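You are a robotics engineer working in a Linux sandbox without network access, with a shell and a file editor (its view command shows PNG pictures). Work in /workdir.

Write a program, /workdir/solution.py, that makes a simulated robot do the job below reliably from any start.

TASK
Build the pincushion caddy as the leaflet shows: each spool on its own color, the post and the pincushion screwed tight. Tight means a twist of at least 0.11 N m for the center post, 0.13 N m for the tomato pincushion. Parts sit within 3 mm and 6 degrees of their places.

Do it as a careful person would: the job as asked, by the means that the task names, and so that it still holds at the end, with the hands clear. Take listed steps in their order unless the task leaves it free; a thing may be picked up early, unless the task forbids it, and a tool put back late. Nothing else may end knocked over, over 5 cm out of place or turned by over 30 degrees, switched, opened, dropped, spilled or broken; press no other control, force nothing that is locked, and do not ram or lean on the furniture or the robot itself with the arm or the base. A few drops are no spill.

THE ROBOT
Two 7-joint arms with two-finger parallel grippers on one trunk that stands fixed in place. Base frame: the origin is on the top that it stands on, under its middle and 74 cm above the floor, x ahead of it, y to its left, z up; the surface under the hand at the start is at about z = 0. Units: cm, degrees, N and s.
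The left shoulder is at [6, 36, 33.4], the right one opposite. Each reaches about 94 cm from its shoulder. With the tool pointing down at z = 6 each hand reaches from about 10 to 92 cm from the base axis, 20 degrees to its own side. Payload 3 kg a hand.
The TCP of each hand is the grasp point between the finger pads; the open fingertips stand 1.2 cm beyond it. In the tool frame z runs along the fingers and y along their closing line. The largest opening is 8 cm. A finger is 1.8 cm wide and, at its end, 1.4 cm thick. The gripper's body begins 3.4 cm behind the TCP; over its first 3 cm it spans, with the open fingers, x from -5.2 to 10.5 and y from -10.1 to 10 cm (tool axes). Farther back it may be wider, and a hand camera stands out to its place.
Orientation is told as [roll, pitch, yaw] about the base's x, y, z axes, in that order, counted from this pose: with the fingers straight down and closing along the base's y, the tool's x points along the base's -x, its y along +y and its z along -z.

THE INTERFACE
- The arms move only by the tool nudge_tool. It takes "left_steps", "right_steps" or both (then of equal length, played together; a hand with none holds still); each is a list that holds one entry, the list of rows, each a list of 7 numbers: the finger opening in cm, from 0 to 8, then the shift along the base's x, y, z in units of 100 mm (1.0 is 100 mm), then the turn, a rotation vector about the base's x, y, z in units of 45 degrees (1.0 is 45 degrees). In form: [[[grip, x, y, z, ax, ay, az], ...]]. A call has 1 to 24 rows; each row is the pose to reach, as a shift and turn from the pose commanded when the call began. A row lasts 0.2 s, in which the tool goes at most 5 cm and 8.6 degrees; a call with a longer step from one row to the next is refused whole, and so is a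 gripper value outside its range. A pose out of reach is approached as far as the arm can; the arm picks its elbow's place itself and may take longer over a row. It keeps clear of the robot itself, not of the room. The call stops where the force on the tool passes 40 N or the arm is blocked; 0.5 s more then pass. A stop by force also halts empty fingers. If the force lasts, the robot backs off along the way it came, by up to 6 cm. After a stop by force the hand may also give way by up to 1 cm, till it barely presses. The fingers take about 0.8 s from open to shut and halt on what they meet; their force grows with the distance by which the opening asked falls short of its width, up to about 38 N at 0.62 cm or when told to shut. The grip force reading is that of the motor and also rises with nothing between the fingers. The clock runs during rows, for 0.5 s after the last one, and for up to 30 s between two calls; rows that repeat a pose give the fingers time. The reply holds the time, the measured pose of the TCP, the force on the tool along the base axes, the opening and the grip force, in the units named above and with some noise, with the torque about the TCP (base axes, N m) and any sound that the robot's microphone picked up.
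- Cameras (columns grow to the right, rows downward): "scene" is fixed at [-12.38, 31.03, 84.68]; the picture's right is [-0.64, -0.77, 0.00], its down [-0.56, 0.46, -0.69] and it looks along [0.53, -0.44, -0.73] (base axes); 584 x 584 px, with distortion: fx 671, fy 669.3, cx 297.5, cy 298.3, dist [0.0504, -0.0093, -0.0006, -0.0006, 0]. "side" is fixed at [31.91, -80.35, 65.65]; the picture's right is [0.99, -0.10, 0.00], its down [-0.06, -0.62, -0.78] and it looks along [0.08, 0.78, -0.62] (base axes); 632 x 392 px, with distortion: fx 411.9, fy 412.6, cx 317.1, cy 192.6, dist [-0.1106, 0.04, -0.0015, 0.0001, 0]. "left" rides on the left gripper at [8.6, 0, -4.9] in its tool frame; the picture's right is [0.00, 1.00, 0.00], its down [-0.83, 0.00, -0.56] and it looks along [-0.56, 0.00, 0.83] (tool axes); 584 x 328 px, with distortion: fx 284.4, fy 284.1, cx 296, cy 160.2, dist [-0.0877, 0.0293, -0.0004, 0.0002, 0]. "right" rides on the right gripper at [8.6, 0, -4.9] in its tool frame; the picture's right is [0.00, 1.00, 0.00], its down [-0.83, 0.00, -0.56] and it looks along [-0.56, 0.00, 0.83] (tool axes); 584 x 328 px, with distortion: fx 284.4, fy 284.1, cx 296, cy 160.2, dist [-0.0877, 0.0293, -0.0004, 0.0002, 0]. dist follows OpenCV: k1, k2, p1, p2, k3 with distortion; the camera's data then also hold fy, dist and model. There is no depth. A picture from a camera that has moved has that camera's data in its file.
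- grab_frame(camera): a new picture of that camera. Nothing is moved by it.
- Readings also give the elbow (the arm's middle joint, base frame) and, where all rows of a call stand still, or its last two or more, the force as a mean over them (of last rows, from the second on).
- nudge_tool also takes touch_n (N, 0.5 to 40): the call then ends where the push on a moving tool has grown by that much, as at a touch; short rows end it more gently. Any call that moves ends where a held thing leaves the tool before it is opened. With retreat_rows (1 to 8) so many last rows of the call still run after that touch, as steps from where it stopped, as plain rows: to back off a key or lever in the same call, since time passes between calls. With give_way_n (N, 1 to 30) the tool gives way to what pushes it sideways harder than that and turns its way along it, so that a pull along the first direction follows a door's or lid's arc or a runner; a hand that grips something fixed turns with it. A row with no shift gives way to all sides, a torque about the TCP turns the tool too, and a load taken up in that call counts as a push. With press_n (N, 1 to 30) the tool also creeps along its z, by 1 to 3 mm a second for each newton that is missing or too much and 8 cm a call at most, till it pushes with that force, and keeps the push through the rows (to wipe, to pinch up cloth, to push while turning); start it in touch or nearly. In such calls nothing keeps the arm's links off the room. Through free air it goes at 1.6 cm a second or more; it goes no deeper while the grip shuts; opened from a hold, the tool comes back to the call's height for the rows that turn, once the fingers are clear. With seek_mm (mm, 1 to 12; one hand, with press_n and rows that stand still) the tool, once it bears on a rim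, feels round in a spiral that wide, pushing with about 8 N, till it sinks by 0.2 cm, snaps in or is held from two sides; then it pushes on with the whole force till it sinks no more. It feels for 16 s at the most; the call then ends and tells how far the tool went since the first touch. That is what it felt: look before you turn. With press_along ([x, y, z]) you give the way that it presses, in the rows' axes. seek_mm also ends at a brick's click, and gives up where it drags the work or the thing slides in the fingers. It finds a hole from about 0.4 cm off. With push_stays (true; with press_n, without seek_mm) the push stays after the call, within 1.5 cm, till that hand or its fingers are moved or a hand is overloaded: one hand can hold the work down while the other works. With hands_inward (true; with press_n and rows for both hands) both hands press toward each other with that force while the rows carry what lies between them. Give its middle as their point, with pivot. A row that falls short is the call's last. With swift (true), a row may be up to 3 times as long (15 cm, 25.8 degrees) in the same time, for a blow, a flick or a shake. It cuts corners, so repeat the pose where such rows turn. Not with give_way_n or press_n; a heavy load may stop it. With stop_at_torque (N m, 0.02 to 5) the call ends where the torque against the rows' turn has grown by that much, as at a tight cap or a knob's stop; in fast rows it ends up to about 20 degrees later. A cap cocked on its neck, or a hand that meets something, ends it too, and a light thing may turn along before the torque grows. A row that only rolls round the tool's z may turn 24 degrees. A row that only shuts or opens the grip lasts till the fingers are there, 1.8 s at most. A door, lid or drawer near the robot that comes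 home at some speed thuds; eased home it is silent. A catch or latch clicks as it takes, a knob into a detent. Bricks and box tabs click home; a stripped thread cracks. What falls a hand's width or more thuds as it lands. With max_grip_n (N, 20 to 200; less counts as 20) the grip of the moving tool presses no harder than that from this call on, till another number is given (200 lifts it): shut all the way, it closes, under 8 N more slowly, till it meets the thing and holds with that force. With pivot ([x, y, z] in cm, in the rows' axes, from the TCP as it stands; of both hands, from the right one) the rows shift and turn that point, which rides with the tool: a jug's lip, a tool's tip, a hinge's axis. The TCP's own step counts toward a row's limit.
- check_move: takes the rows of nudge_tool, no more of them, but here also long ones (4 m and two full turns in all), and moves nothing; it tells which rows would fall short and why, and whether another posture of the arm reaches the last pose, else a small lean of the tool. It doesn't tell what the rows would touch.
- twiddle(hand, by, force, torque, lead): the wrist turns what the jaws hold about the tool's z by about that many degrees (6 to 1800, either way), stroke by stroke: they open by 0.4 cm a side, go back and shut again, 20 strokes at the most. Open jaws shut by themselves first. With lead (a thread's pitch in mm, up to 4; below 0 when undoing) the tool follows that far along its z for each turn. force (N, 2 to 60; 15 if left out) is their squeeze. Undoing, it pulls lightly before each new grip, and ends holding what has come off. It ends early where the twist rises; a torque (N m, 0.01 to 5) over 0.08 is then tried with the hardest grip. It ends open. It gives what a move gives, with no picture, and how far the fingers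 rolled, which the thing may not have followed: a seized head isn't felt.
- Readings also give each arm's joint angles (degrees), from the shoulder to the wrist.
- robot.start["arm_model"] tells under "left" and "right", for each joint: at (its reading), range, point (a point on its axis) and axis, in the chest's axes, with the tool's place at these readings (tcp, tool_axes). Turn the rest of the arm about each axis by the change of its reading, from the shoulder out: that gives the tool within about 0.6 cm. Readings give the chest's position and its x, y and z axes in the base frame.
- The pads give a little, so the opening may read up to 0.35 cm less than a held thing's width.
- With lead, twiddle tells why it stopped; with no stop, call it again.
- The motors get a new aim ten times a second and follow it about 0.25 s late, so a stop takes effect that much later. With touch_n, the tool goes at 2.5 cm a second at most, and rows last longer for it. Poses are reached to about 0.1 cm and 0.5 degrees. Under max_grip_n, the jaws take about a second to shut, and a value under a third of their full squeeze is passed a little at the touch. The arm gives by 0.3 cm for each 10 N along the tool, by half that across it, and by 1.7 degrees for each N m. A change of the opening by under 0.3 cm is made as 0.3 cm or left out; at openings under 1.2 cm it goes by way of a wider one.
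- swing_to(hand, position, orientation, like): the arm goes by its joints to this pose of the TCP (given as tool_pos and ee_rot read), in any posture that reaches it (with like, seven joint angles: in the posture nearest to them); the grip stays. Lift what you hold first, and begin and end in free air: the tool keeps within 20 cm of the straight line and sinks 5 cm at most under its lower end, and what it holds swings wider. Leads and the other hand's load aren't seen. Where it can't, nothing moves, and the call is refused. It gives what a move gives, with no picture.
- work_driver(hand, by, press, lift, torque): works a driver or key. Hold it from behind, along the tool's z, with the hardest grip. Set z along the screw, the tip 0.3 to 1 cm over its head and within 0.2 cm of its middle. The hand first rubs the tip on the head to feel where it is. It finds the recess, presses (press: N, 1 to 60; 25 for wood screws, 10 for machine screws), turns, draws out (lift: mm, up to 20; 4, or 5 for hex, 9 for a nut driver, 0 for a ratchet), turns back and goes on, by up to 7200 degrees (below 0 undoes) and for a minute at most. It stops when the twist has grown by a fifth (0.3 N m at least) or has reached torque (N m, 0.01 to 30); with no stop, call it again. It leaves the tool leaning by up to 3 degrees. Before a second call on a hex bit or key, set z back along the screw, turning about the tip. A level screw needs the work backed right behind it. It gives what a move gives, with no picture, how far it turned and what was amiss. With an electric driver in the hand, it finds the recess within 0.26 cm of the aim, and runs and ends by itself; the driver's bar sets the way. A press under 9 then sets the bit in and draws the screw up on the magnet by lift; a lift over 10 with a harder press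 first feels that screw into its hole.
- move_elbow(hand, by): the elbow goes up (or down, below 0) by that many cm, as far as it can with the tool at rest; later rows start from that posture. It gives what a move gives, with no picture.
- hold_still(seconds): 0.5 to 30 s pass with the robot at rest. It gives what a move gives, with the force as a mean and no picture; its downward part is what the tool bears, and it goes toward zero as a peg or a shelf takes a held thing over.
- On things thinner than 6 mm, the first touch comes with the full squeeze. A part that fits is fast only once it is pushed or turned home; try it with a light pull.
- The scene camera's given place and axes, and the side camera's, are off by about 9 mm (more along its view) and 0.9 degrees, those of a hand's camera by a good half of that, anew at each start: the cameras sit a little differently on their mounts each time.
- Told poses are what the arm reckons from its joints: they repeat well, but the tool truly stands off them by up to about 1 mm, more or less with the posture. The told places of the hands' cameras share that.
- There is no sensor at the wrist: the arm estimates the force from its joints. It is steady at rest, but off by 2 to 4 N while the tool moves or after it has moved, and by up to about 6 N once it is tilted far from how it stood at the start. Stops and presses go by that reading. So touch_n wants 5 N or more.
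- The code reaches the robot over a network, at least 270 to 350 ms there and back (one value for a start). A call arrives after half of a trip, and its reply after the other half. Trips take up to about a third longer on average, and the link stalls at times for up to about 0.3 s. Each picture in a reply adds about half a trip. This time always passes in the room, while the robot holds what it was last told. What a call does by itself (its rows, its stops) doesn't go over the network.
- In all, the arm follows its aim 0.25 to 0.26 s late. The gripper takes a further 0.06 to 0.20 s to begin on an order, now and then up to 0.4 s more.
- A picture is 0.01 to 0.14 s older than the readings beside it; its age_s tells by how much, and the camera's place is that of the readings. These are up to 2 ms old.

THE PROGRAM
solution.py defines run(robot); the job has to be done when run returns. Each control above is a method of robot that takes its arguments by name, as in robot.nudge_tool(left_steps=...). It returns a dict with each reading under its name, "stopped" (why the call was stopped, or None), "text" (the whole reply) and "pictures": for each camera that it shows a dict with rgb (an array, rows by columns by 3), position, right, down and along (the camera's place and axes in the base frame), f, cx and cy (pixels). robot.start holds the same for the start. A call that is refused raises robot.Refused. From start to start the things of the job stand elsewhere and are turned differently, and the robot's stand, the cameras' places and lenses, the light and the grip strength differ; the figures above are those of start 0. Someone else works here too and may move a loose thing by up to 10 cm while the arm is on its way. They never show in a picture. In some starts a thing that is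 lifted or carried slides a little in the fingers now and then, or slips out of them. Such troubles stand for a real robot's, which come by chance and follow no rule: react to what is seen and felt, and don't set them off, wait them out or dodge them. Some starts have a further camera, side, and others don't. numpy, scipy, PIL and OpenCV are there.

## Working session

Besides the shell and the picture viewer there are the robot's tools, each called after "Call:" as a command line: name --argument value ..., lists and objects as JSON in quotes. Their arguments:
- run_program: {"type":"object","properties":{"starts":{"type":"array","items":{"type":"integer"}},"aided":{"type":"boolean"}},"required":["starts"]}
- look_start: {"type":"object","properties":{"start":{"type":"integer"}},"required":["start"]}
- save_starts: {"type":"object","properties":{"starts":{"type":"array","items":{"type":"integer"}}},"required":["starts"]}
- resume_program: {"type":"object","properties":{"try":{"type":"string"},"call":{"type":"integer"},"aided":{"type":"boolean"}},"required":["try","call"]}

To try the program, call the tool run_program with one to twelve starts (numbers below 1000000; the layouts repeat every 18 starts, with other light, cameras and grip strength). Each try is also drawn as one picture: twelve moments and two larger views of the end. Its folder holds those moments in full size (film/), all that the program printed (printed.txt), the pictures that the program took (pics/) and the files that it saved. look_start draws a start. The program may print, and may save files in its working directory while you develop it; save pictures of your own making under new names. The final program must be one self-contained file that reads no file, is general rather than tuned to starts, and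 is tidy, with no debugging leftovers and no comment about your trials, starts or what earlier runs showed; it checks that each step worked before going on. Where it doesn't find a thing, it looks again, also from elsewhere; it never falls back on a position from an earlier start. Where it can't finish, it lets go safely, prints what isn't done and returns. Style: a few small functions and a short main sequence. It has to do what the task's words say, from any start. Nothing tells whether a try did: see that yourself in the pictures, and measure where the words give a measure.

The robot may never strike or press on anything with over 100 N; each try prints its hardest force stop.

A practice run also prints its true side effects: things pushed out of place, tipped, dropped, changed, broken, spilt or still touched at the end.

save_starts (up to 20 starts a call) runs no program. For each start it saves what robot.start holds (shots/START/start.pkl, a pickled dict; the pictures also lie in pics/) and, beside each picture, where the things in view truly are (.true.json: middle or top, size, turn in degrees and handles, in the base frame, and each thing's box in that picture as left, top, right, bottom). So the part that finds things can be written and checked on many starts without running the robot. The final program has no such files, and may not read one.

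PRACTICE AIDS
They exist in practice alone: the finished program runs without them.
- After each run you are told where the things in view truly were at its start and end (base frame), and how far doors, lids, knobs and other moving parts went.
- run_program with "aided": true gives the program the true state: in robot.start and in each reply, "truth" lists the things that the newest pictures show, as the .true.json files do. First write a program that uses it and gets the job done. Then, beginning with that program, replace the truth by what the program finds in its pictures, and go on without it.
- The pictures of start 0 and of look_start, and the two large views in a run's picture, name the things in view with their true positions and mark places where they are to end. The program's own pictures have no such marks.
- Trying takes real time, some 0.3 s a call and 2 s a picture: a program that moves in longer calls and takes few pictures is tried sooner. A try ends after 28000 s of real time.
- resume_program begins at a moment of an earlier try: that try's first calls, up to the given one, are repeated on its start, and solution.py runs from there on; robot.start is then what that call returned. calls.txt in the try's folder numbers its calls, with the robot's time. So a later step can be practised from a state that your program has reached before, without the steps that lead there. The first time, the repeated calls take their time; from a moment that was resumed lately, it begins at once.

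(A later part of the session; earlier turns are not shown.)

View /workdir/view/scene0.png

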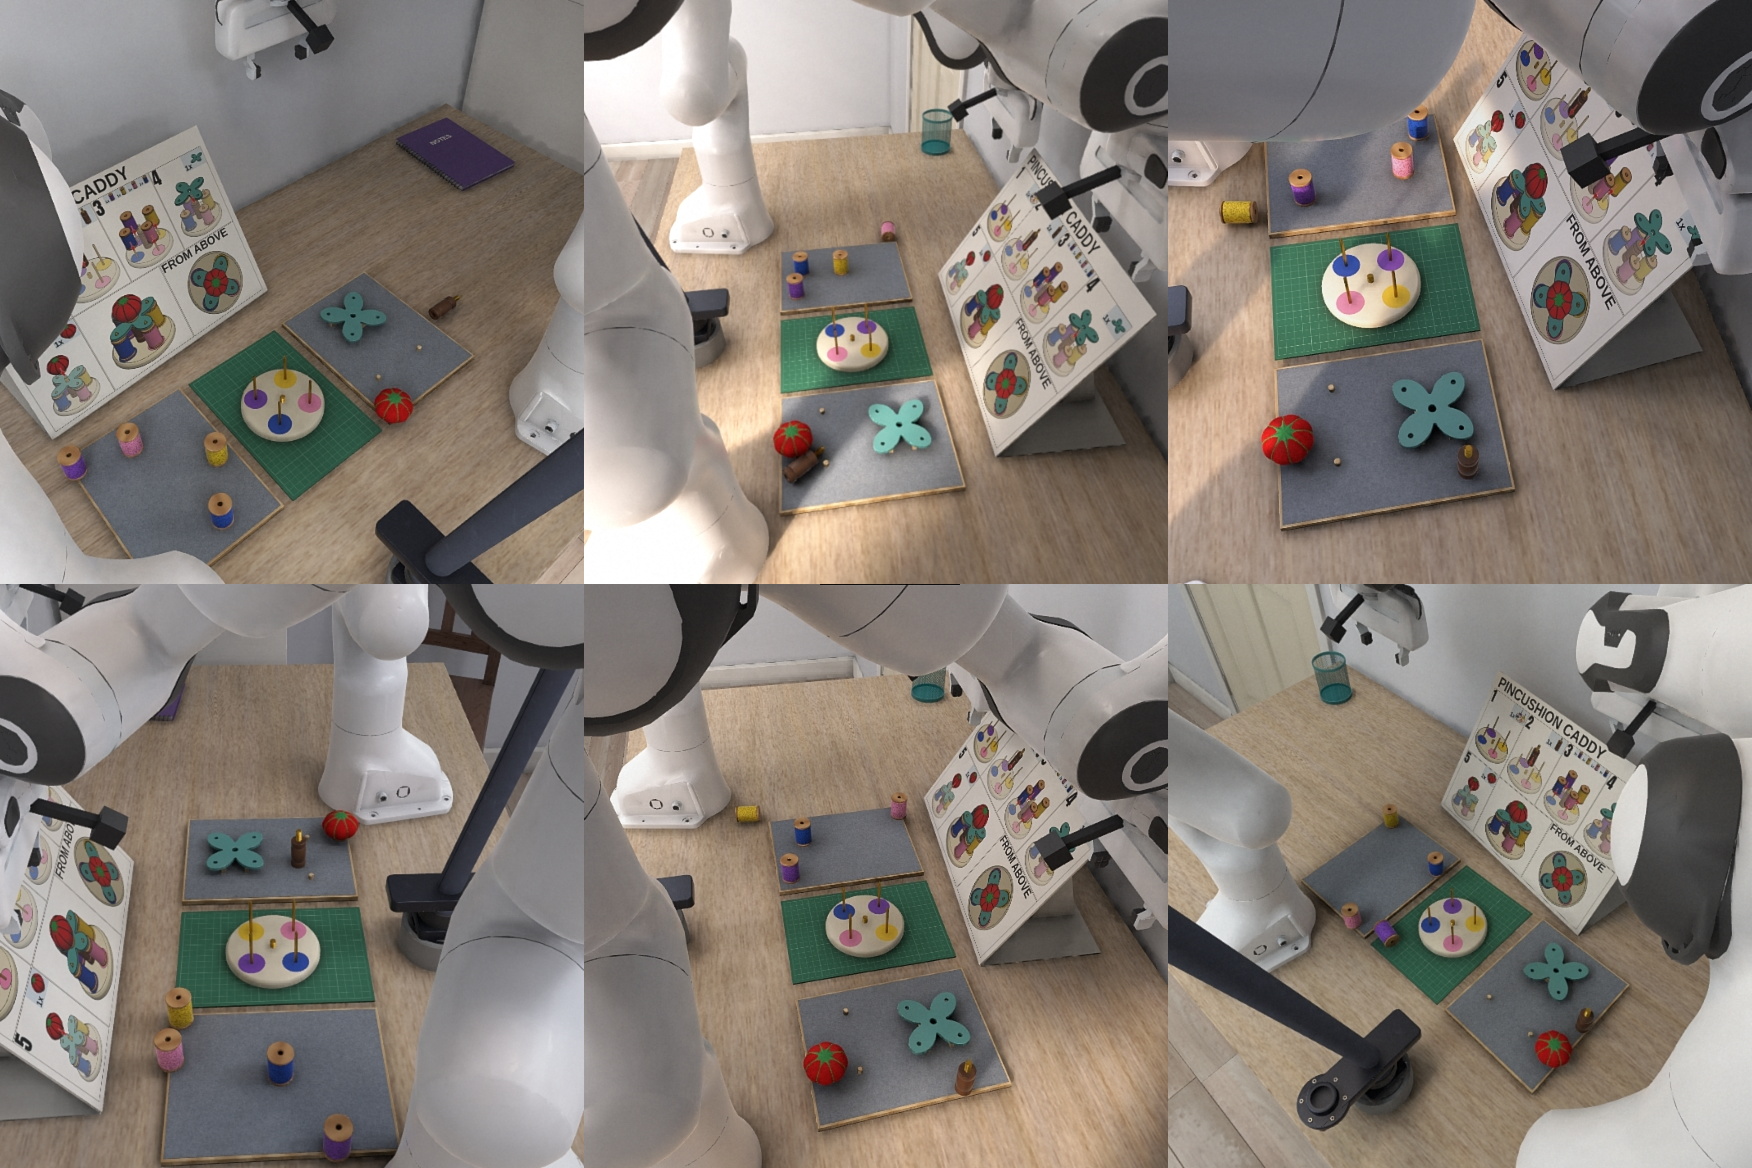

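View /workdir/view/scene1.png

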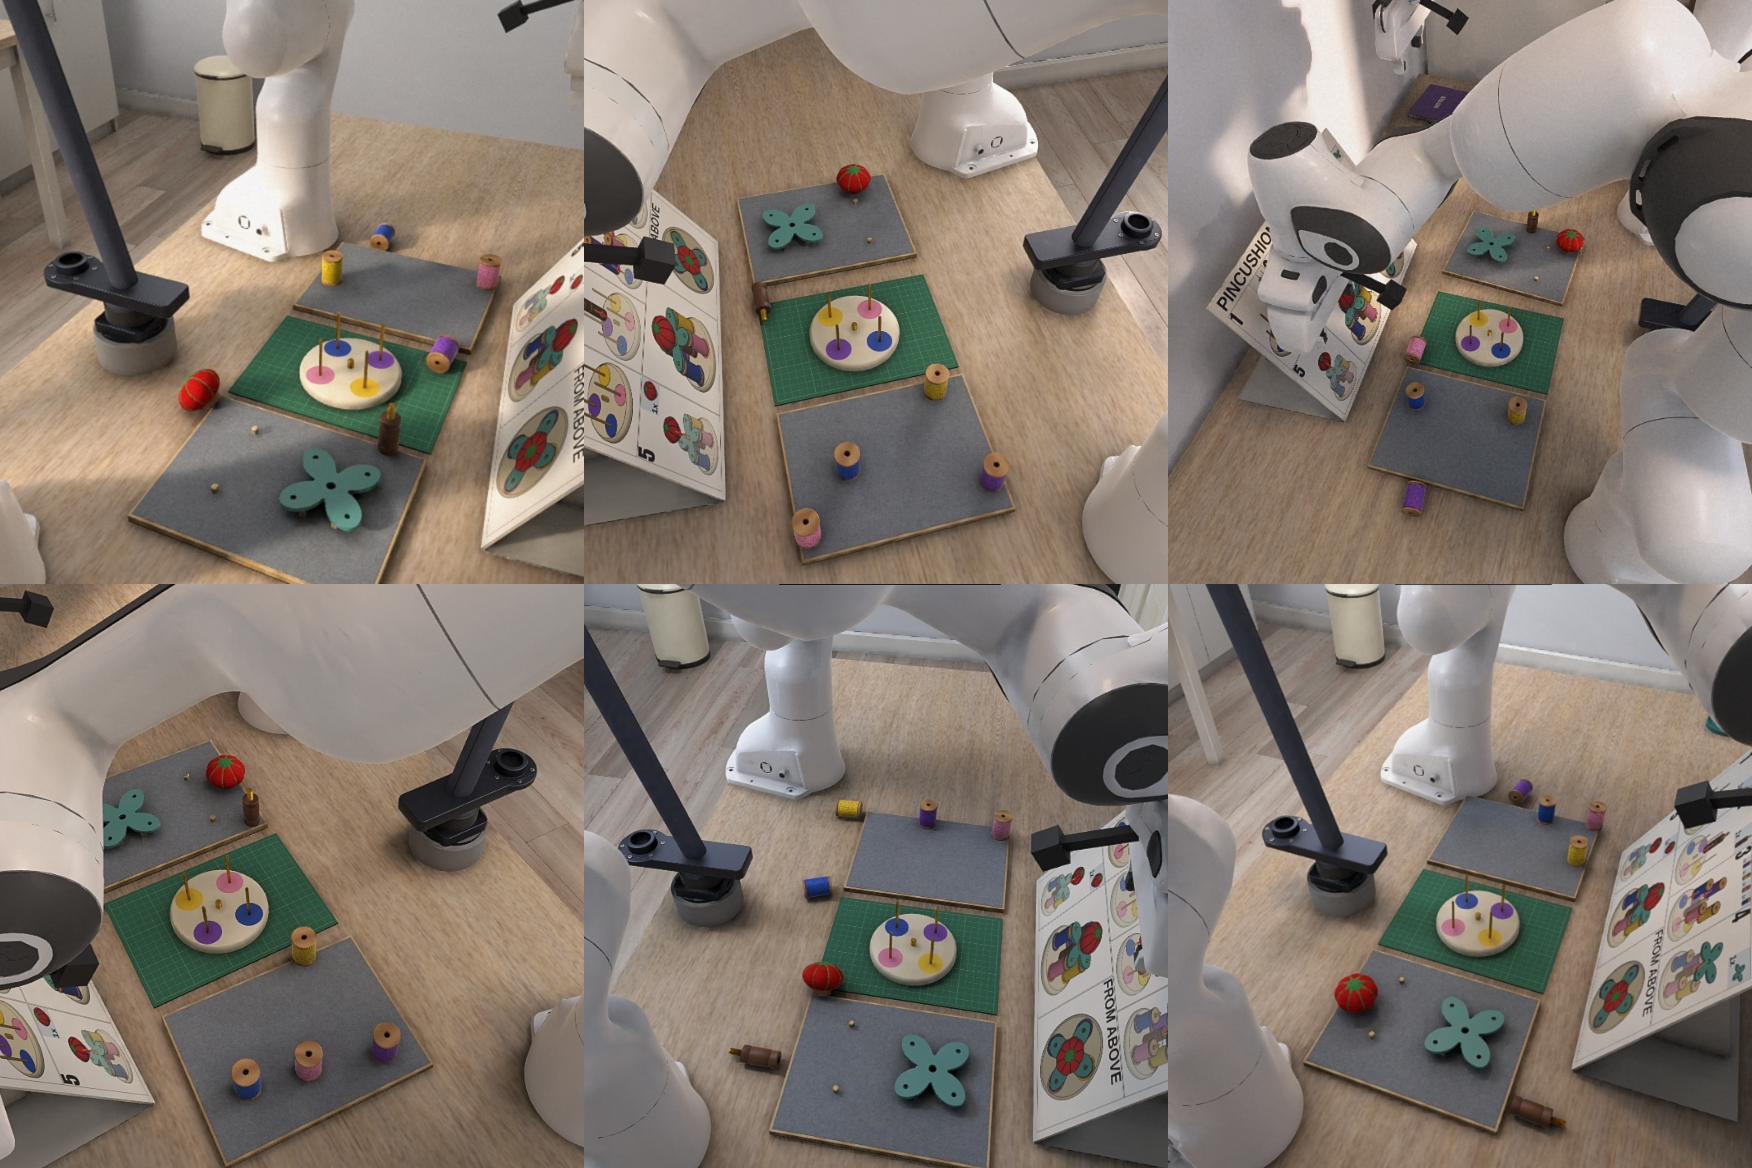

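View /workdir/view/scene2.png

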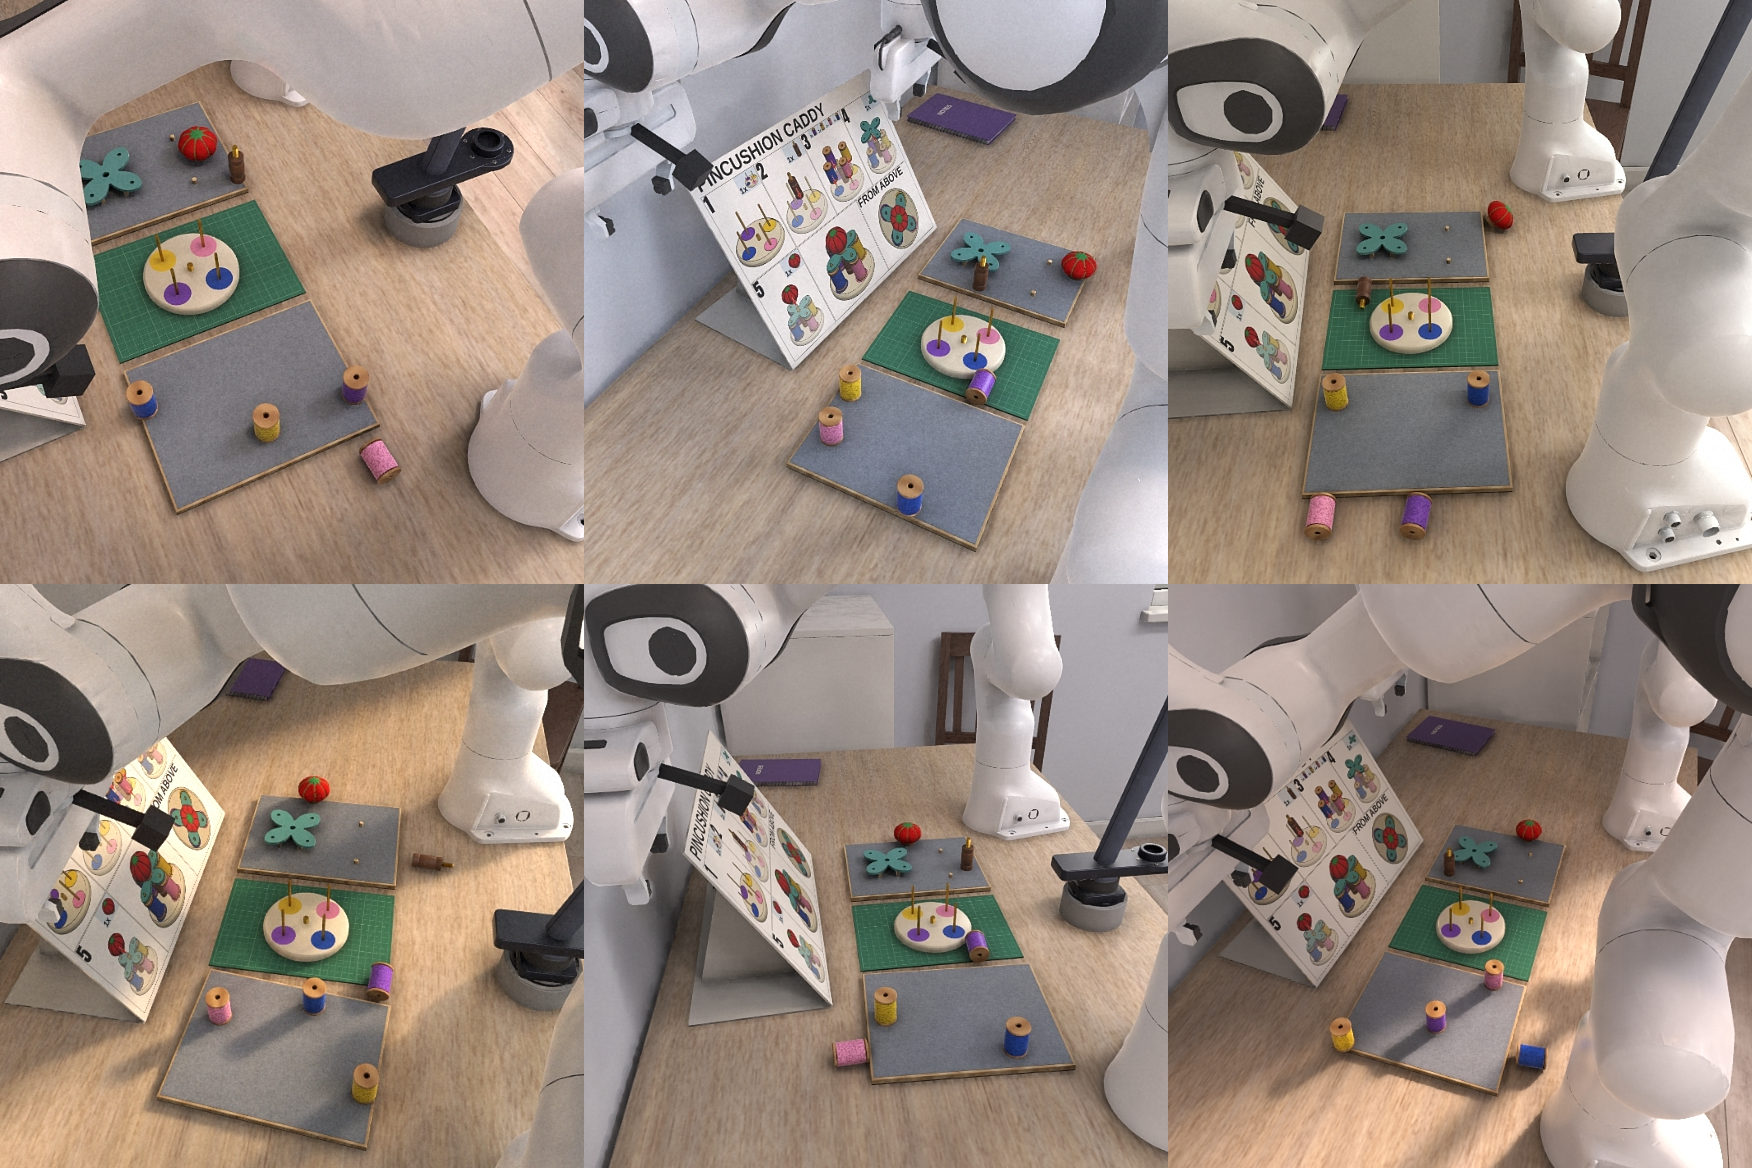

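```bash
cd /workdir; python3 -c "
import json,pickle,glob
for i in range(18):
    d=pickle.load(open(f'shots/{i}/start.pkl','rb'))
    print('---',i,list(d['pictures']),d['left_tool_pos'],d['right_tool_pos'],d['pictures']['scene']['position'],d['chest position'], d['left_elbow'])
    seen={}
    for f in glob.glob(f'shots/{i}/pics/*.true.json'):
        for t in json.load(open(f))['things']:
            seen[(t['name'],tuple(t['centre']))]=t
    for k,t in sorted(seen.items()):
        print('   ',t['name'],t['centre'],t['size'],t['yaw'],t['tilt'],t['foot_top_z'],{a:b for a,b in t.items() if a not in ('name','centre','size','yaw','tilt','foot_top_z','box')} or '')
"
```

```text
--- 0 ['scene', 'right', 'left', 'side'] [57.93, 23.77, 26.47] [62.68, -28.86, 34.78] [-12.38  31.03  84.68] [-0.02, 0.01, 33.39] [15.19, 33.98, 64.7]
    caddy leaflet [60.1, 4.5, 13.3] [42.0, 19.3, 26.5] -85.0 0 [0.0, 26.5] 
    caddy spool board [32.0, 15.5, 0.5] [19.0, 25.0, 1.0] -90.0 0 [0.0, 1.0] 
    center post [29.5, -37.6, 1.1] [2.2, 2.2, 6.4] 179.0 91 [-0.5, 2.7] 
    petal plate [37.0, -23.0, 2.5] [8.3, 8.3, 0.5] -90.0 0 [2.2, 2.7] 
    silk spool [23.2, 13.3, 3.2] [3.0, 2.9, 4.3] -153.0 0 [1.0, 5.3] 
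    silk spool [30.9, 8.6, 3.2] [3.0, 2.9, 4.3] -116.0 0 [1.0, 5.3] 
    silk spool [39.8, 16.8, 3.2] [3.0, 2.9, 4.3] 178.0 0 [1.0, 5.3] 
    silk spool [41.7, 24.4, 3.2] [3.0, 2.9, 4.3] -99.0 0 [1.0, 5.3] 
    tomato pincushion [20.2, -15.0, 3.1] [5.5, 5.5, 4.2] -123.0 0 [1.0, 5.3] 
--- 1 ['scene', 'right', 'left', 'side'] [58.15, 19.04, 24.71] [57.19, -22.83, 32.12] [ 23.38 -69.17  68.85] [-0.02, 0.0, 33.4] [17.0, 32.8, 64.0]
    caddy leaflet [55.1, -8.1, 13.3] [42.0, 19.3, 26.5] -91.0 0 [0.0, 26.5] 
    caddy parts board [27.0, -23.5, 1.1] [19.0, 25.0, 2.2] -90.0 0 [0.0, 2.2] 
    caddy spool board [27.0, 15.5, 0.5] [19.0, 25.0, 1.0] -90.0 0 [0.0, 1.0] 
    center post [18.2, -26.8, 2.1] [2.2, 2.2, 6.4] -53.0 91 [0.5, 3.7] 
    petal plate [32.0, -23.0, 2.5] [8.3, 8.3, 0.5] -90.0 0 [2.2, 2.7] 
    silk spool [17.8, 10.2, 3.2] [3.0, 2.9, 4.3] 8.0 0 [1.0, 5.3] 
    silk spool [19.0, 16.9, 3.2] [3.0, 2.9, 4.3] 30.0 0 [1.0, 5.3] 
    silk spool [26.8, 16.3, 3.2] [3.0, 2.9, 4.3] 94.0 0 [1.0, 5.3] 
    silk spool [38.1, 28.0, 1.4] [3.0, 2.9, 4.3] 172.0 90 [-0.6, 3.5] 
    tomato pincushion [16.7, -23.6, 3.1] [5.5, 5.5, 4.2] 99.0 0 [1.0, 5.3] 
--- 2 ['scene', 'right', 'left', 'side'] [43.24, 27.87, 35.31] [53.71, -11.92, 32.78] [ 27.59 -48.79  81.33] [-0.01, -0.0, 33.39] [-3.21, 36.01, 64.79]
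    caddy base [27.0, 6.0, 3.8] [12.4, 12.4, 7.0] -90.0 0 [0.3, 7.3] 
    caddy cutting mat [27.0, 6.0, 0.2] [17.0, 25.0, 0.3] -90.0 0 [0.0, 0.3] 
    caddy leaflet [53.4, 10.0, 13.3] [42.0, 19.3, 26.5] -83.0 0 [0.0, 26.5] 
    caddy parts board [27.0, -13.5, 1.1] [19.0, 25.0, 2.2] -90.0 0 [0.0, 2.2] 
    caddy spool board [27.0, 25.5, 0.5] [19.0, 25.0, 1.0] -90.0 0 [0.0, 1.0] 
    center post [34.8, -20.1, 4.2] [2.2, 2.2, 6.4] -28.0 0 [1.0, 7.4] 
    petal plate [32.0, -13.0, 2.5] [8.3, 8.3, 0.5] -90.0 0 [2.2, 2.7] 
    silk spool [10.9, 20.0, 1.4] [3.0, 2.9, 4.3] 82.0 90 [-0.4, 3.3] 
    silk spool [19.7, 21.4, 3.2] [3.0, 2.9, 4.3] 56.0 0 [1.0, 5.3] 
    silk spool [33.4, 24.2, 3.2] [3.0, 2.9, 4.3] -21.0 0 [1.0, 5.3] 
    silk spool [36.5, 31.1, 3.2] [3.0, 2.9, 4.3] 47.0 0 [1.0, 5.3] 
    tomato pincushion [16.1, -14.3, 3.1] [5.5, 5.5, 4.2] 95.0 0 [1.0, 5.3] 
--- 3 ['scene', 'right', 'left', 'side'] [46.31, 14.44, 25.72] [57.3, -35.99, 25.71] [23.68 71.32 76.61] [0.01, 0.01, 33.4] [8.21, 34.2, 65.91]
    caddy base [22.0, 1.0, 3.8] [12.4, 12.4, 7.0] -90.0 0 [0.3, 7.3] 
    caddy cutting mat [22.0, 1.0, 0.2] [17.0, 25.0, 0.3] -90.0 0 [0.0, 0.3] 
    caddy leaflet [51.3, 2.9, 13.3] [42.0, 19.3, 26.5] -89.0 0 [0.0, 26.5] 
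    caddy spool board [22.0, 20.5, 0.5] [19.0, 25.0, 1.0] -90.0 0 [0.0, 1.0] 
    center post [17.7, -16.3, 4.2] [2.2, 2.2, 6.4] -132.0 0 [1.0, 7.4] 
    notebook [48.5, -68.0, 0.7] [15.5, 21.0, 1.3] -96.0 0 [0.0, 1.3] 
    petal plate [27.0, -18.0, 2.5] [8.3, 8.3, 0.5] -90.0 0 [2.2, 2.7] 
    silk spool [16.3, 29.5, 3.2] [3.0, 2.9, 4.3] -117.0 0 [1.0, 5.3] 
    silk spool [21.8, 20.3, 3.2] [3.0, 2.9, 4.3] 121.0 0 [1.0, 5.3] 
    silk spool [33.4, 12.0, 3.2] [3.0, 2.9, 4.3] 162.0 0 [1.0, 5.3] 
    silk spool [34.2, 17.9, 3.2] [3.0, 2.9, 4.3] 76.0 0 [1.0, 5.3] 
    tomato pincushion [10.9, -22.5, 3.1] [5.5, 5.5, 4.2] -71.0 0 [1.0, 5.3] 
--- 4 ['scene', 'right', 'left', 'side'] [53.31, 19.4, 24.79] [55.45, -26.87, 27.62] [ 19.2  -68.21  74.71] [-0.0, -0.01, 33.41] [12.89, 33.19, 65.19]
    caddy base [32.0, -4.0, 3.8] [12.4, 12.4, 7.0] -90.0 0 [0.3, 7.3] 
    caddy cutting mat [32.0, -4.0, 0.2] [17.0, 25.0, 0.3] -90.0 0 [0.0, 0.3] 
    caddy leaflet [58.3, 5.4, 13.3] [42.0, 19.3, 26.5] -94.0 0 [0.0, 26.5] 
    caddy parts board [32.3, -24.9, 1.1] [19.0, 25.0, 2.2] -89.0 0 [0.0, 2.2] 
    caddy spool board [32.0, 15.5, 0.5] [19.0, 25.0, 1.0] -90.0 0 [0.0, 1.0] 
    center post [38.7, -33.4, 4.2] [2.2, 2.2, 6.4] -53.0 0 [1.0, 7.4] 
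    petal plate [37.2, -24.3, 2.5] [8.3, 8.3, 0.5] -89.0 0 [2.2, 2.7] 
    silk spool [16.0, 27.3, 1.4] [3.0, 2.9, 4.3] -97.0 90 [-0.6, 3.5] 
    silk spool [21.9, 8.9, 3.2] [3.0, 2.9, 4.3] -171.0 0 [1.0, 5.3] 
    silk spool [25.2, 17.9, 3.2] [3.0, 2.9, 4.3] -125.0 0 [1.0, 5.3] 
    silk spool [43.8, 21.9, 3.2] [3.0, 2.9, 4.3] -12.0 0 [1.0, 5.3] 
    tomato pincushion [22.1, -27.7, 3.1] [5.5, 5.5, 4.2] -32.0 0 [1.0, 5.3] 
--- 5 ['scene', 'right', 'left', 'side'] [45.51, 44.57, 33.69] [55.12, -2.73, 32.02] [-10.57 -29.05  86.63] [0.0, -0.0, 33.41] [0.11, 34.8, 65.5]
    caddy base [27.0, 11.0, 3.8] [12.4, 12.4, 7.0] -90.0 0 [0.3, 7.3] 
    caddy cutting mat [27.0, 11.0, 0.2] [17.0, 25.0, 0.3] -90.0 0 [0.0, 0.3] 
    caddy leaflet [53.9, 12.8, 13.3] [42.0, 19.3, 26.5] -99.0 0 [0.0, 26.5] 
    caddy parts board [26.9, -8.9, 1.1] [19.0, 25.0, 2.2] -91.0 0 [0.0, 2.2] 
    caddy spool board [27.0, 30.5, 0.5] [19.0, 25.0, 1.0] -90.0 0 [0.0, 1.0] 
    center post [27.6, -17.3, 4.2] [2.2, 2.2, 6.4] 53.0 0 [1.0, 7.4] 
    petal plate [31.9, -8.5, 2.5] [8.3, 8.3, 0.5] -91.0 0 [2.2, 2.7] 
    silk spool [15.2, 24.7, 3.2] [3.0, 2.9, 4.3] 172.0 0 [1.0, 5.3] 
    silk spool [17.5, 18.3, 1.7] [3.0, 2.9, 4.3] 169.0 90 [-0.1, 3.6] 
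    silk spool [33.9, 22.2, 3.2] [3.0, 2.9, 4.3] -130.0 0 [1.0, 5.3] 
    silk spool [36.5, 38.1, 3.2] [3.0, 2.9, 4.3] 87.0 0 [1.0, 5.3] 
    tomato pincushion [20.7, -16.6, 3.1] [5.5, 5.5, 4.2] -118.0 0 [1.0, 5.3] 
--- 6 ['scene', 'right', 'left', 'side'] [44.79, 33.58, 30.7] [61.37, 1.05, 28.83] [ 49.55 -59.37  59.59] [0.0, 0.02, 33.38] [-0.6, 36.2, 65.41]
    caddy base [27.0, 6.0, 3.8] [12.4, 12.4, 7.0] -90.0 0 [0.3, 7.3] 
    caddy cutting mat [27.0, 6.0, 0.2] [17.0, 25.0, 0.3] -90.0 0 [0.0, 0.3] 
    caddy leaflet [54.3, 9.4, 13.3] [42.0, 19.3, 26.5] -84.0 0 [0.0, 26.5] 
    caddy spool board [27.1, 25.9, 0.5] [19.0, 25.0, 1.0] -90.0 0 [0.0, 1.0] 
    center post [35.2, -4.4, 4.2] [2.2, 2.2, 6.4] 104.0 0 [1.0, 7.4] 
    petal plate [32.0, -13.0, 2.5] [8.3, 8.3, 0.5] -90.0 0 [2.2, 2.7] 
    silk spool [17.3, 24.0, 3.2] [3.0, 2.9, 4.3] -144.0 0 [1.0, 5.3] 
    silk spool [20.2, 38.4, 1.4] [3.0, 2.9, 4.3] 4.0 90 [-0.6, 3.5] 
    silk spool [36.6, 13.1, 1.7] [3.0, 2.9, 4.3] 178.0 90 [-0.1, 3.6] 
    silk spool [38.1, 31.9, 3.2] [3.0, 2.9, 4.3] -136.0 0 [1.0, 5.3] 
    tomato pincushion [12.8, -5.7, 2.3] [5.5, 5.5, 4.2] -101.0 52 [-1.7, 6.4] 
--- 7 ['scene', 'right', 'left', 'side'] [60.14, 16.25, 30.55] [55.86, -26.12, 31.54] [42.43 55.53 77.77] [-0.01, -0.0, 33.41] [17.02, 32.18, 63.91]
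    caddy base [32.0, 1.0, 3.8] [12.4, 12.4, 7.0] -90.0 0 [0.3, 7.3] 
    caddy cutting mat [32.0, 1.0, 0.2] [17.0, 25.0, 0.3] -90.0 0 [0.0, 0.3] 
    caddy leaflet [59.8, -1.0, 13.3] [42.0, 19.3, 26.5] -94.0 0 [0.0, 26.5] 
    caddy parts board [32.0, -20.5, 1.1] [19.0, 25.0, 2.2] -89.0 0 [0.0, 2.2] 
    caddy spool board [32.0, 20.5, 0.5] [19.0, 25.0, 1.0] -90.0 0 [0.0, 1.0] 
    center post [43.7, -6.8, 1.4] [2.2, 2.2, 6.4] 0.0 90 [-0.2, 2.9] 
    petal plate [37.0, -20.0, 2.5] [8.3, 8.3, 0.5] -89.0 0 [2.2, 2.7] 
    silk spool [21.1, 26.1, 3.2] [3.0, 2.9, 4.3] -34.0 0 [1.0, 5.3] 
    silk spool [24.0, 12.8, 3.2] [3.0, 2.9, 4.3] -86.0 0 [1.0, 5.3] 
    silk spool [37.3, 20.7, 3.2] [3.0, 2.9, 4.3] 100.0 0 [1.0, 5.3] 
    silk spool [43.3, 27.3, 3.2] [3.0, 2.9, 4.3] -97.0 0 [1.0, 5.3] 
    tomato pincushion [25.6, -27.4, 3.1] [5.5, 5.5, 4.2] 14.0 0 [1.0, 5.3] 
--- 8 ['scene', 'right', 'left', 'side'] [50.6, 23.98, 24.6] [56.62, -27.57, 34.41] [20.47 65.34 88.79] [0.01, -0.01, 33.4] [9.28, 33.2, 65.81]
    caddy base [32.0, 6.0, 3.8] [12.4, 12.4, 7.0] -90.0 0 [0.3, 7.3] 
    caddy cutting mat [32.0, 6.0, 0.2] [17.0, 25.0, 0.3] -90.0 0 [0.0, 0.3] 
    caddy leaflet [61.3, 8.1, 13.3] [42.0, 19.3, 26.5] -88.0 0 [0.0, 26.5] 
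    caddy parts board [32.0, -15.8, 1.1] [19.0, 25.0, 2.2] -94.0 0 [0.0, 2.2] 
    caddy spool board [32.0, 25.5, 0.5] [19.0, 25.0, 1.0] -90.0 0 [0.0, 1.0] 
    center post [30.1, -23.5, 4.2] [2.2, 2.2, 6.4] -46.0 0 [1.0, 7.4] 
    petal plate [37.0, -15.7, 2.5] [8.3, 8.3, 0.5] -94.0 0 [2.2, 2.7] 
    silk spool [23.8, 20.6, 3.2] [3.0, 2.9, 4.3] -64.0 0 [1.0, 5.3] 
    silk spool [35.6, 38.0, 1.4] [3.0, 2.9, 4.3] -173.0 90 [-0.6, 3.5] 
    silk spool [40.5, 22.5, 3.2] [3.0, 2.9, 4.3] -77.0 0 [1.0, 5.3] 
    silk spool [43.9, 12.9, 1.7] [3.0, 2.9, 4.3] -179.0 90 [-0.1, 3.6] 
    tomato pincushion [21.6, -20.2, 3.1] [5.5, 5.5, 4.2] 95.0 0 [1.0, 5.3] 
--- 9 ['scene', 'right', 'left', 'side'] [59.72, 17.84, 28.19] [48.64, -27.59, 25.9] [48.64 49.51 82.07] [-0.01, 0.02, 33.4] [17.09, 32.6, 63.91]
    caddy base [32.0, -4.0, 3.8] [12.4, 12.4, 7.0] -90.0 0 [0.3, 7.3] 
    caddy cutting mat [32.0, -4.0, 0.2] [17.0, 25.0, 0.3] -90.0 0 [0.0, 0.3] 
    caddy leaflet [59.4, -5.1, 13.3] [42.0, 19.3, 26.5] -87.0 0 [0.0, 26.5] 
    caddy parts board [32.4, -23.6, 1.1] [19.0, 25.0, 2.2] -90.0 0 [0.0, 2.2] 
    caddy spool board [32.1, 16.2, 0.5] [19.0, 25.0, 1.0] -92.0 0 [0.0, 1.0] 
    center post [21.7, -15.4, 4.2] [2.2, 2.2, 6.4] -101.0 0 [1.0, 7.4] 
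    petal plate [37.4, -23.1, 2.5] [8.3, 8.3, 0.5] -90.0 0 [2.2, 2.7] 
    silk spool [24.1, 22.3, 3.2] [3.0, 2.9, 4.3] -119.0 0 [1.0, 5.3] 
    silk spool [25.9, 7.1, 3.2] [3.0, 2.9, 4.3] -161.0 0 [1.0, 5.3] 
    silk spool [32.5, 20.2, 3.2] [3.0, 2.9, 4.3] 16.0 0 [1.0, 5.3] 
    silk spool [39.3, 18.8, 3.2] [3.0, 2.9, 4.3] 44.0 0 [1.0, 5.3] 
    tomato pincushion [21.7, -23.6, 3.1] [5.5, 5.5, 4.2] 145.0 0 [1.0, 5.3] 
--- 10 ['scene', 'right', 'left', 'side'] [46.74, 26.56, 34.55] [53.64, -19.53, 30.34] [ 37.79 -60.13  74.36] [-0.01, 0.0, 33.4] [1.0, 36.0, 65.71]
    caddy base [32.0, -4.0, 3.8] [12.4, 12.4, 7.0] -90.0 0 [0.3, 7.3] 
    caddy cutting mat [32.0, -4.0, 0.2] [17.0, 25.0, 0.3] -90.0 0 [0.0, 0.3] 
    caddy leaflet [58.9, -7.7, 13.3] [42.0, 19.3, 26.5] -90.0 0 [0.0, 26.5] 
    caddy parts board [32.0, -23.5, 1.1] [19.0, 25.0, 2.2] -90.0 0 [0.0, 2.2] 
    caddy spool board [32.1, 15.4, 0.5] [19.0, 25.0, 1.0] -90.0 0 [0.0, 1.0] 
    center post [15.0, -24.3, 1.1] [2.2, 2.2, 6.4] -92.0 90 [-0.3, 2.4] 
    petal plate [37.0, -23.0, 2.5] [8.3, 8.3, 0.5] -90.0 0 [2.2, 2.7] 
    silk spool [15.7, 4.9, 1.4] [3.0, 2.9, 4.3] 112.0 90 [-0.6, 3.5] 
    silk spool [16.6, 24.3, 1.4] [3.0, 2.9, 4.3] -89.0 90 [0.0, 2.9] 
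    silk spool [30.6, 23.2, 3.2] [3.0, 2.9, 4.3] -9.0 0 [1.0, 5.3] 
    silk spool [43.1, 22.6, 3.2] [3.0, 2.9, 4.3] -137.0 0 [1.0, 5.3] 
    tomato pincushion [20.8, -12.4, 2.4] [5.5, 5.5, 4.2] -113.0 43 [-1.5, 6.3] 
--- 11 ['scene', 'right', 'left', 'side'] [44.41, 26.76, 33.45] [54.17, -14.19, 33.57] [ 41.74 -59.05  71.38] [-0.01, 0.0, 33.4] [-1.11, 36.3, 65.29]
    caddy leaflet [49.6, 3.9, 13.3] [42.0, 19.3, 26.5] -88.0 0 [0.0, 26.5] 
    caddy spool board [22.0, 20.5, 0.5] [19.0, 25.0, 1.0] -90.0 0 [0.0, 1.0] 
    center post [38.4, -24.4, 1.1] [2.2, 2.2, 6.4] 89.0 90 [-0.3, 2.4] 
    petal plate [27.0, -18.0, 2.5] [8.3, 8.3, 0.5] -90.0 0 [2.2, 2.7] 
    silk spool [18.7, 33.8, 1.4] [3.0, 2.9, 4.3] -10.0 90 [-0.6, 3.5] 
    silk spool [25.1, 28.0, 3.2] [3.0, 2.9, 4.3] 165.0 0 [1.0, 5.3] 
    silk spool [32.6, 19.3, 3.2] [3.0, 2.9, 4.3] 52.0 0 [1.0, 5.3] 
    silk spool [33.5, 29.3, 3.2] [3.0, 2.9, 4.3] -155.0 0 [1.0, 5.3] 
    tomato pincushion [12.0, -18.1, 3.1] [5.5, 5.5, 4.2] -131.0 0 [1.0, 5.3] 
--- 12 ['scene', 'right', 'left', 'side'] [56.65, 27.14, 33.68] [53.76, -20.71, 32.59] [43.16 53.79 84.72] [-0.0, 0.0, 33.39] [10.9, 34.89, 65.7]
    caddy base [32.0, -4.0, 3.8] [12.4, 12.4, 7.0] -90.0 0 [0.3, 7.3] 
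    caddy cutting mat [32.0, -4.0, 0.2] [17.0, 25.0, 0.3] -90.0 0 [0.0, 0.3] 
    caddy leaflet [60.4, -10.0, 13.3] [42.0, 19.3, 26.5] -89.0 0 [0.0, 26.5] 
    caddy parts board [32.2, -23.7, 1.1] [19.0, 25.0, 2.2] -90.0 0 [0.0, 2.2] 
    caddy spool board [32.0, 15.5, 0.5] [19.0, 25.0, 1.0] -90.0 0 [0.0, 1.0] 
    center post [20.4, -16.5, 4.2] [2.2, 2.2, 6.4] 60.0 0 [1.0, 7.4] 
    petal plate [37.2, -23.2, 2.5] [8.3, 8.3, 0.5] -90.0 0 [2.2, 2.7] 
    silk spool [20.6, 20.3, 3.2] [3.0, 2.9, 4.3] 62.0 0 [1.0, 5.3] 
    silk spool [21.8, 29.1, 1.4] [3.0, 2.9, 4.3] 5.0 90 [0.0, 2.9] 
    silk spool [31.8, 20.4, 3.2] [3.0, 2.9, 4.3] -179.0 0 [1.0, 5.3] 
    silk spool [43.6, 11.9, 3.2] [3.0, 2.9, 4.3] 130.0 0 [1.0, 5.3] 
    tomato pincushion [23.7, -22.8, 3.1] [5.5, 5.5, 4.2] 150.0 0 [1.0, 5.3] 
--- 13 ['scene', 'right', 'left', 'side'] [63.87, 25.24, 30.53] [52.9, -23.12, 24.97] [13.87 68.69 71.66] [0.0, 0.01, 33.38] [18.62, 33.99, 63.52]
    caddy base [32.0, 1.0, 3.8] [12.4, 12.4, 7.0] -90.0 0 [0.3, 7.3] 
    caddy cutting mat [32.0, 1.0, 0.2] [17.0, 25.0, 0.3] -90.0 0 [0.0, 0.3] 
    caddy leaflet [59.1, -6.0, 13.3] [42.0, 19.3, 26.5] -97.0 0 [0.0, 26.5] 
    caddy parts board [31.8, -20.3, 1.1] [19.0, 25.0, 2.2] -91.0 0 [0.0, 2.2] 
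    caddy spool board [32.0, 20.5, 0.5] [19.0, 25.0, 1.0] -90.0 0 [0.0, 1.0] 
    center post [34.3, -12.6, 4.2] [2.2, 2.2, 6.4] -179.0 0 [1.0, 7.4] 
    petal plate [36.8, -20.0, 2.5] [8.3, 8.3, 0.5] -91.0 0 [2.2, 2.7] 
    silk spool [26.8, 8.0, 1.7] [3.0, 2.9, 4.3] -180.0 90 [-0.1, 3.6] 
    silk spool [28.4, 28.7, 3.2] [3.0, 2.9, 4.3] 44.0 0 [1.0, 5.3] 
    silk spool [41.3, 24.1, 3.2] [3.0, 2.9, 4.3] -111.0 0 [1.0, 5.3] 
    silk spool [42.5, 16.7, 3.2] [3.0, 2.9, 4.3] -50.0 0 [1.0, 5.3] 
    tomato pincushion [21.0, -22.6, 3.1] [5.5, 5.5, 4.2] -102.0 0 [1.0, 5.3] 
--- 14 ['scene', 'right', 'left', 'side'] [49.0, 30.67, 29.81] [67.76, -15.46, 24.31] [27.92 81.88 74.06] [0.02, 0.01, 33.4] [4.41, 35.49, 66.01]
    caddy base [32.0, 6.0, 3.8] [12.4, 12.4, 7.0] -90.0 0 [0.3, 7.3] 
    caddy cutting mat [32.0, 6.0, 0.2] [17.0, 25.0, 0.3] -90.0 0 [0.0, 0.3] 
    caddy leaflet [58.3, 1.1, 13.3] [42.0, 19.3, 26.5] -87.0 0 [0.0, 26.5] 
    caddy parts board [32.0, -13.5, 1.1] [19.0, 25.0, 2.2] -90.0 0 [0.0, 2.2] 
    caddy spool board [32.0, 25.5, 0.5] [19.0, 25.0, 1.0] -90.0 0 [0.0, 1.0] 
    center post [39.4, 0.1, 1.4] [2.2, 2.2, 6.4] -1.0 90 [-0.1, 2.9] 
    petal plate [37.0, -13.0, 2.5] [8.3, 8.3, 0.5] -90.0 0 [2.2, 2.7] 
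    silk spool [22.9, 21.4, 3.2] [3.0, 2.9, 4.3] 14.0 0 [1.0, 5.3] 
    silk spool [31.0, 38.6, 1.4] [3.0, 2.9, 4.3] -11.0 90 [-0.6, 3.5] 
    silk spool [41.6, 21.3, 3.2] [3.0, 2.9, 4.3] -45.0 0 [1.0, 5.3] 
    silk spool [41.8, 38.2, 1.4] [3.0, 2.9, 4.3] 178.0 90 [-0.4, 3.3] 
    tomato pincushion [16.7, -19.4, 2.3] [5.5, 5.5, 4.2] 84.0 50 [-1.8, 6.4] 
--- 15 ['scene', 'right', 'left', 'side'] [51.75, 16.58, 29.89] [52.43, -26.45, 30.14] [24.1  55.96 74.02] [0.0, 0.01, 33.4] [10.2, 33.8, 65.7]
    caddy base [32.0, -4.0, 3.8] [12.4, 12.4, 7.0] -90.0 0 [0.3, 7.3] 
    caddy cutting mat [32.0, -4.0, 0.2] [17.0, 25.0, 0.3] -90.0 0 [0.0, 0.3] 
    caddy leaflet [59.5, -6.4, 13.3] [42.0, 19.3, 26.5] -91.0 0 [0.0, 26.5] 
    caddy parts board [32.0, -23.5, 1.1] [19.0, 25.0, 2.2] -90.0 0 [0.0, 2.2] 
    caddy spool board [32.3, 16.1, 0.5] [19.0, 25.0, 1.0] -95.0 0 [0.0, 1.0] 
    center post [14.0, -19.8, 1.1] [2.2, 2.2, 6.4] -94.0 90 [-0.2, 2.4] 
    petal plate [37.0, -23.0, 2.5] [8.3, 8.3, 0.5] -90.0 0 [2.2, 2.7] 
    silk spool [20.8, 4.7, 1.7] [3.0, 2.9, 4.3] 154.0 82 [-0.4, 3.9] 
    silk spool [21.6, 20.3, 3.2] [3.0, 2.9, 4.3] 154.0 0 [1.0, 5.3] 
    silk spool [29.0, 9.4, 3.2] [3.0, 2.9, 4.3] 20.0 0 [1.0, 5.3] 
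    silk spool [40.8, 12.7, 3.2] [3.0, 2.9, 4.3] 159.0 0 [1.0, 5.3] 
    tomato pincushion [34.8, -32.7, 3.1] [5.5, 5.5, 4.2] -169.0 0 [1.0, 5.3] 
--- 16 ['scene', 'right', 'left', 'side'] [60.6, 24.58, 29.84] [63.48, -29.11, 32.43] [44.42 76.85 60.26] [0.02, 0.01, 33.39] [16.01, 34.01, 64.4]
    caddy leaflet [54.6, -4.1, 13.3] [42.0, 19.3, 26.5] -87.0 0 [0.0, 26.5] 
    caddy spool board [27.2, 20.8, 0.5] [19.0, 25.0, 1.0] -92.0 0 [0.0, 1.0] 
    center post [17.4, -15.7, 4.2] [2.2, 2.2, 6.4] 21.0 0 [1.0, 7.4] 
    petal plate [32.0, -18.0, 2.5] [8.3, 8.3, 0.5] -90.0 0 [2.2, 2.7] 
    silk spool [21.5, 7.8, 1.7] [3.0, 2.9, 4.3] 176.0 90 [-0.3, 3.8] 
    silk spool [21.7, 27.6, 3.2] [3.0, 2.9, 4.3] -116.0 0 [1.0, 5.3] 
    silk spool [37.1, 20.2, 3.2] [3.0, 2.9, 4.3] -14.0 0 [1.0, 5.3] 
    silk spool [42.2, 25.8, 1.4] [3.0, 2.9, 4.3] 94.0 90 [-0.4, 3.3] 
    tomato pincushion [26.8, -26.6, 3.1] [5.5, 5.5, 4.2] 172.0 0 [1.0, 5.3] 
--- 17 ['scene', 'right', 'left', 'side'] [52.55, 37.34, 29.63] [56.26, -20.52, 28.99] [15.01 71.04 71.84] [-0.01, -0.01, 33.4] [7.8, 35.8, 66.01]
    caddy leaflet [60.0, 4.7, 13.3] [42.0, 19.3, 26.5] -94.0 0 [0.0, 26.5] 
    caddy parts board [32.0, -13.5, 1.1] [19.0, 25.0, 2.2] -90.0 0 [0.0, 2.2] 
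    caddy spool board [32.0, 25.5, 0.5] [19.0, 25.0, 1.0] -90.0 0 [0.0, 1.0] 
    center post [40.2, -6.5, 4.2] [2.2, 2.2, 6.4] -92.0 0 [1.0, 7.4] 
    petal plate [37.0, -13.0, 2.5] [8.3, 8.3, 0.5] -90.0 0 [2.2, 2.7] 
    silk spool [16.2, 28.4, 1.4] [3.0, 2.9, 4.3] 97.0 90 [-0.4, 3.3] 
    silk spool [24.8, 17.3, 3.2] [3.0, 2.9, 4.3] -169.0 0 [1.0, 5.3] 
    silk spool [31.0, 27.5, 3.2] [3.0, 2.9, 4.3] -16.0 0 [1.0, 5.3] 
    silk spool [42.8, 34.3, 3.2] [3.0, 2.9, 4.3] -141.0 0 [1.0, 5.3] 
    tomato pincushion [27.7, -22.5, 3.1] [5.5, 5.5, 4.2] 32.0 0 [1.0, 5.3] 
```

```bash
cd /workdir; mkdir -p dev; cat > dev/explib.py <<'EOF'
import numpy as np, pickle, time
from scipy.spatial.transform import Rotation as Rot
DOWN = np.diag([-1.0, 1.0, -1.0])
class Bot:
    def __init__(s, robot):
        s.r = robot; s.last = robot.start; s.grip = {h: min(8.0, robot.start[h+'_gripper_width']) for h in ('left','right')}
        s.n = 0
    def pose(s, h):
        return np.array(s.last[h+'_tool_pos']), Rot.from_euler('xyz', s.last[h+'_ee_rot'], degrees=True).as_matrix() @ DOWN
    def rows(s, h, p, R, grip=None, step=4.0, turn=8.0):
        p0, R0 = s.pose(h)
        d = np.asarray(p, float) - p0
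        w = Rot.from_matrix(R @ R0.T).as_rotvec(degrees=True)
        n = max(1, int(np.ceil(max(np.linalg.norm(d)/step, np.linalg.norm(w)/turn))))
        g = s.grip[h] if grip is None else grip
        return [[g, *(d*k/n/10), *(w*k/n/45)] for k in range(1, n+1)]
    def move(s, h, p, R=None, grip=None, step=4.0, **kw):
        if R is None: R = s.pose(h)[1]
        if grip is not None: s.grip[h] = grip
        while True:
            rows = s.rows(h, p, R, step=step)
            s.last = s.r.nudge_tool(**{h+'_steps': [[list(map(float, r)) for r in rows[:24]]]}, **kw)
            if s.last['stopped']: print('STOPPED', s.last['stopped']); break
            if len(rows) <= 24: break
        return s.last
    def snap(s, cam, name):
        r = s.r.grab_frame(camera=cam)
        pickle.dump({k: v for k, v in r.items()}, open(name+'.pkl', 'wb'))
        return r
def ori(yaw=0, pitch=0, roll=0):
    return Rot.from_euler('xyz', [roll, pitch, yaw], degrees=True).as_matrix() @ DOWN
EOF
cat dev/explib.py > solution.py; cat >> solution.py <<'EOF'
def run(robot):
    b = Bot(robot)
    print(robot.start.keys()); print(robot.start.get('truth'))
    r = b.move('left', [45, 23, 36], ori())
    print(r['text']); print(list(r), list(r['pictures']))
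    b.move('left', [45, 14, 30], ori(pitch=-10)); r=b.snap('left', 'leaf1')
    print(r['text']); print(list(r), list(r['pictures']))
    b.move('left', [45, -4, 30], ori(pitch=-10)); b.snap('left', 'leaf2')
    b.move('left', [42, -4, 18], ori(pitch=-10)); b.snap('left', 'leaf3')
    b.move('left', [42, 12, 18], ori(pitch=-10)); b.snap('left', 'leaf4')
    b.move('left', [32, -4, 11], ori()); b.snap('left', 'base1')
    b.snap('scene', 'base1s');b.snap('side', 'base1d')
    b.move('left', [30.9, 8.6, 9], ori()); b.snap('left', 'spool1')
    b.move('left', [30, 20, 14], ori()); 
    b.move('right', [45, -28, 30], ori())
    b.move('right', [37, -23, 8], ori()); b.snap('right', 'plate1')
    b.move('right', [29.5, -37.6, 6], ori()); b.snap('right', 'post1')
    b.move('right', [29.5, -37.6, 6], ori(yaw=90)); b.snap('right', 'post2')
    b.move('right', [29.5, -37.6, 6], ori(yaw=-90)); b.snap('right', 'post3')
    b.move('right', [29.5, -37.6, 12], ori()); 
    b.move('right', [20.2, -15, 10], ori(yaw=90)); b.snap('right', 'tom1')
    b.snap('scene', 'tom1s');b.snap('side', 'tom1d')
    print(b.last['text'])
EOF
```

```text
(no output)
```

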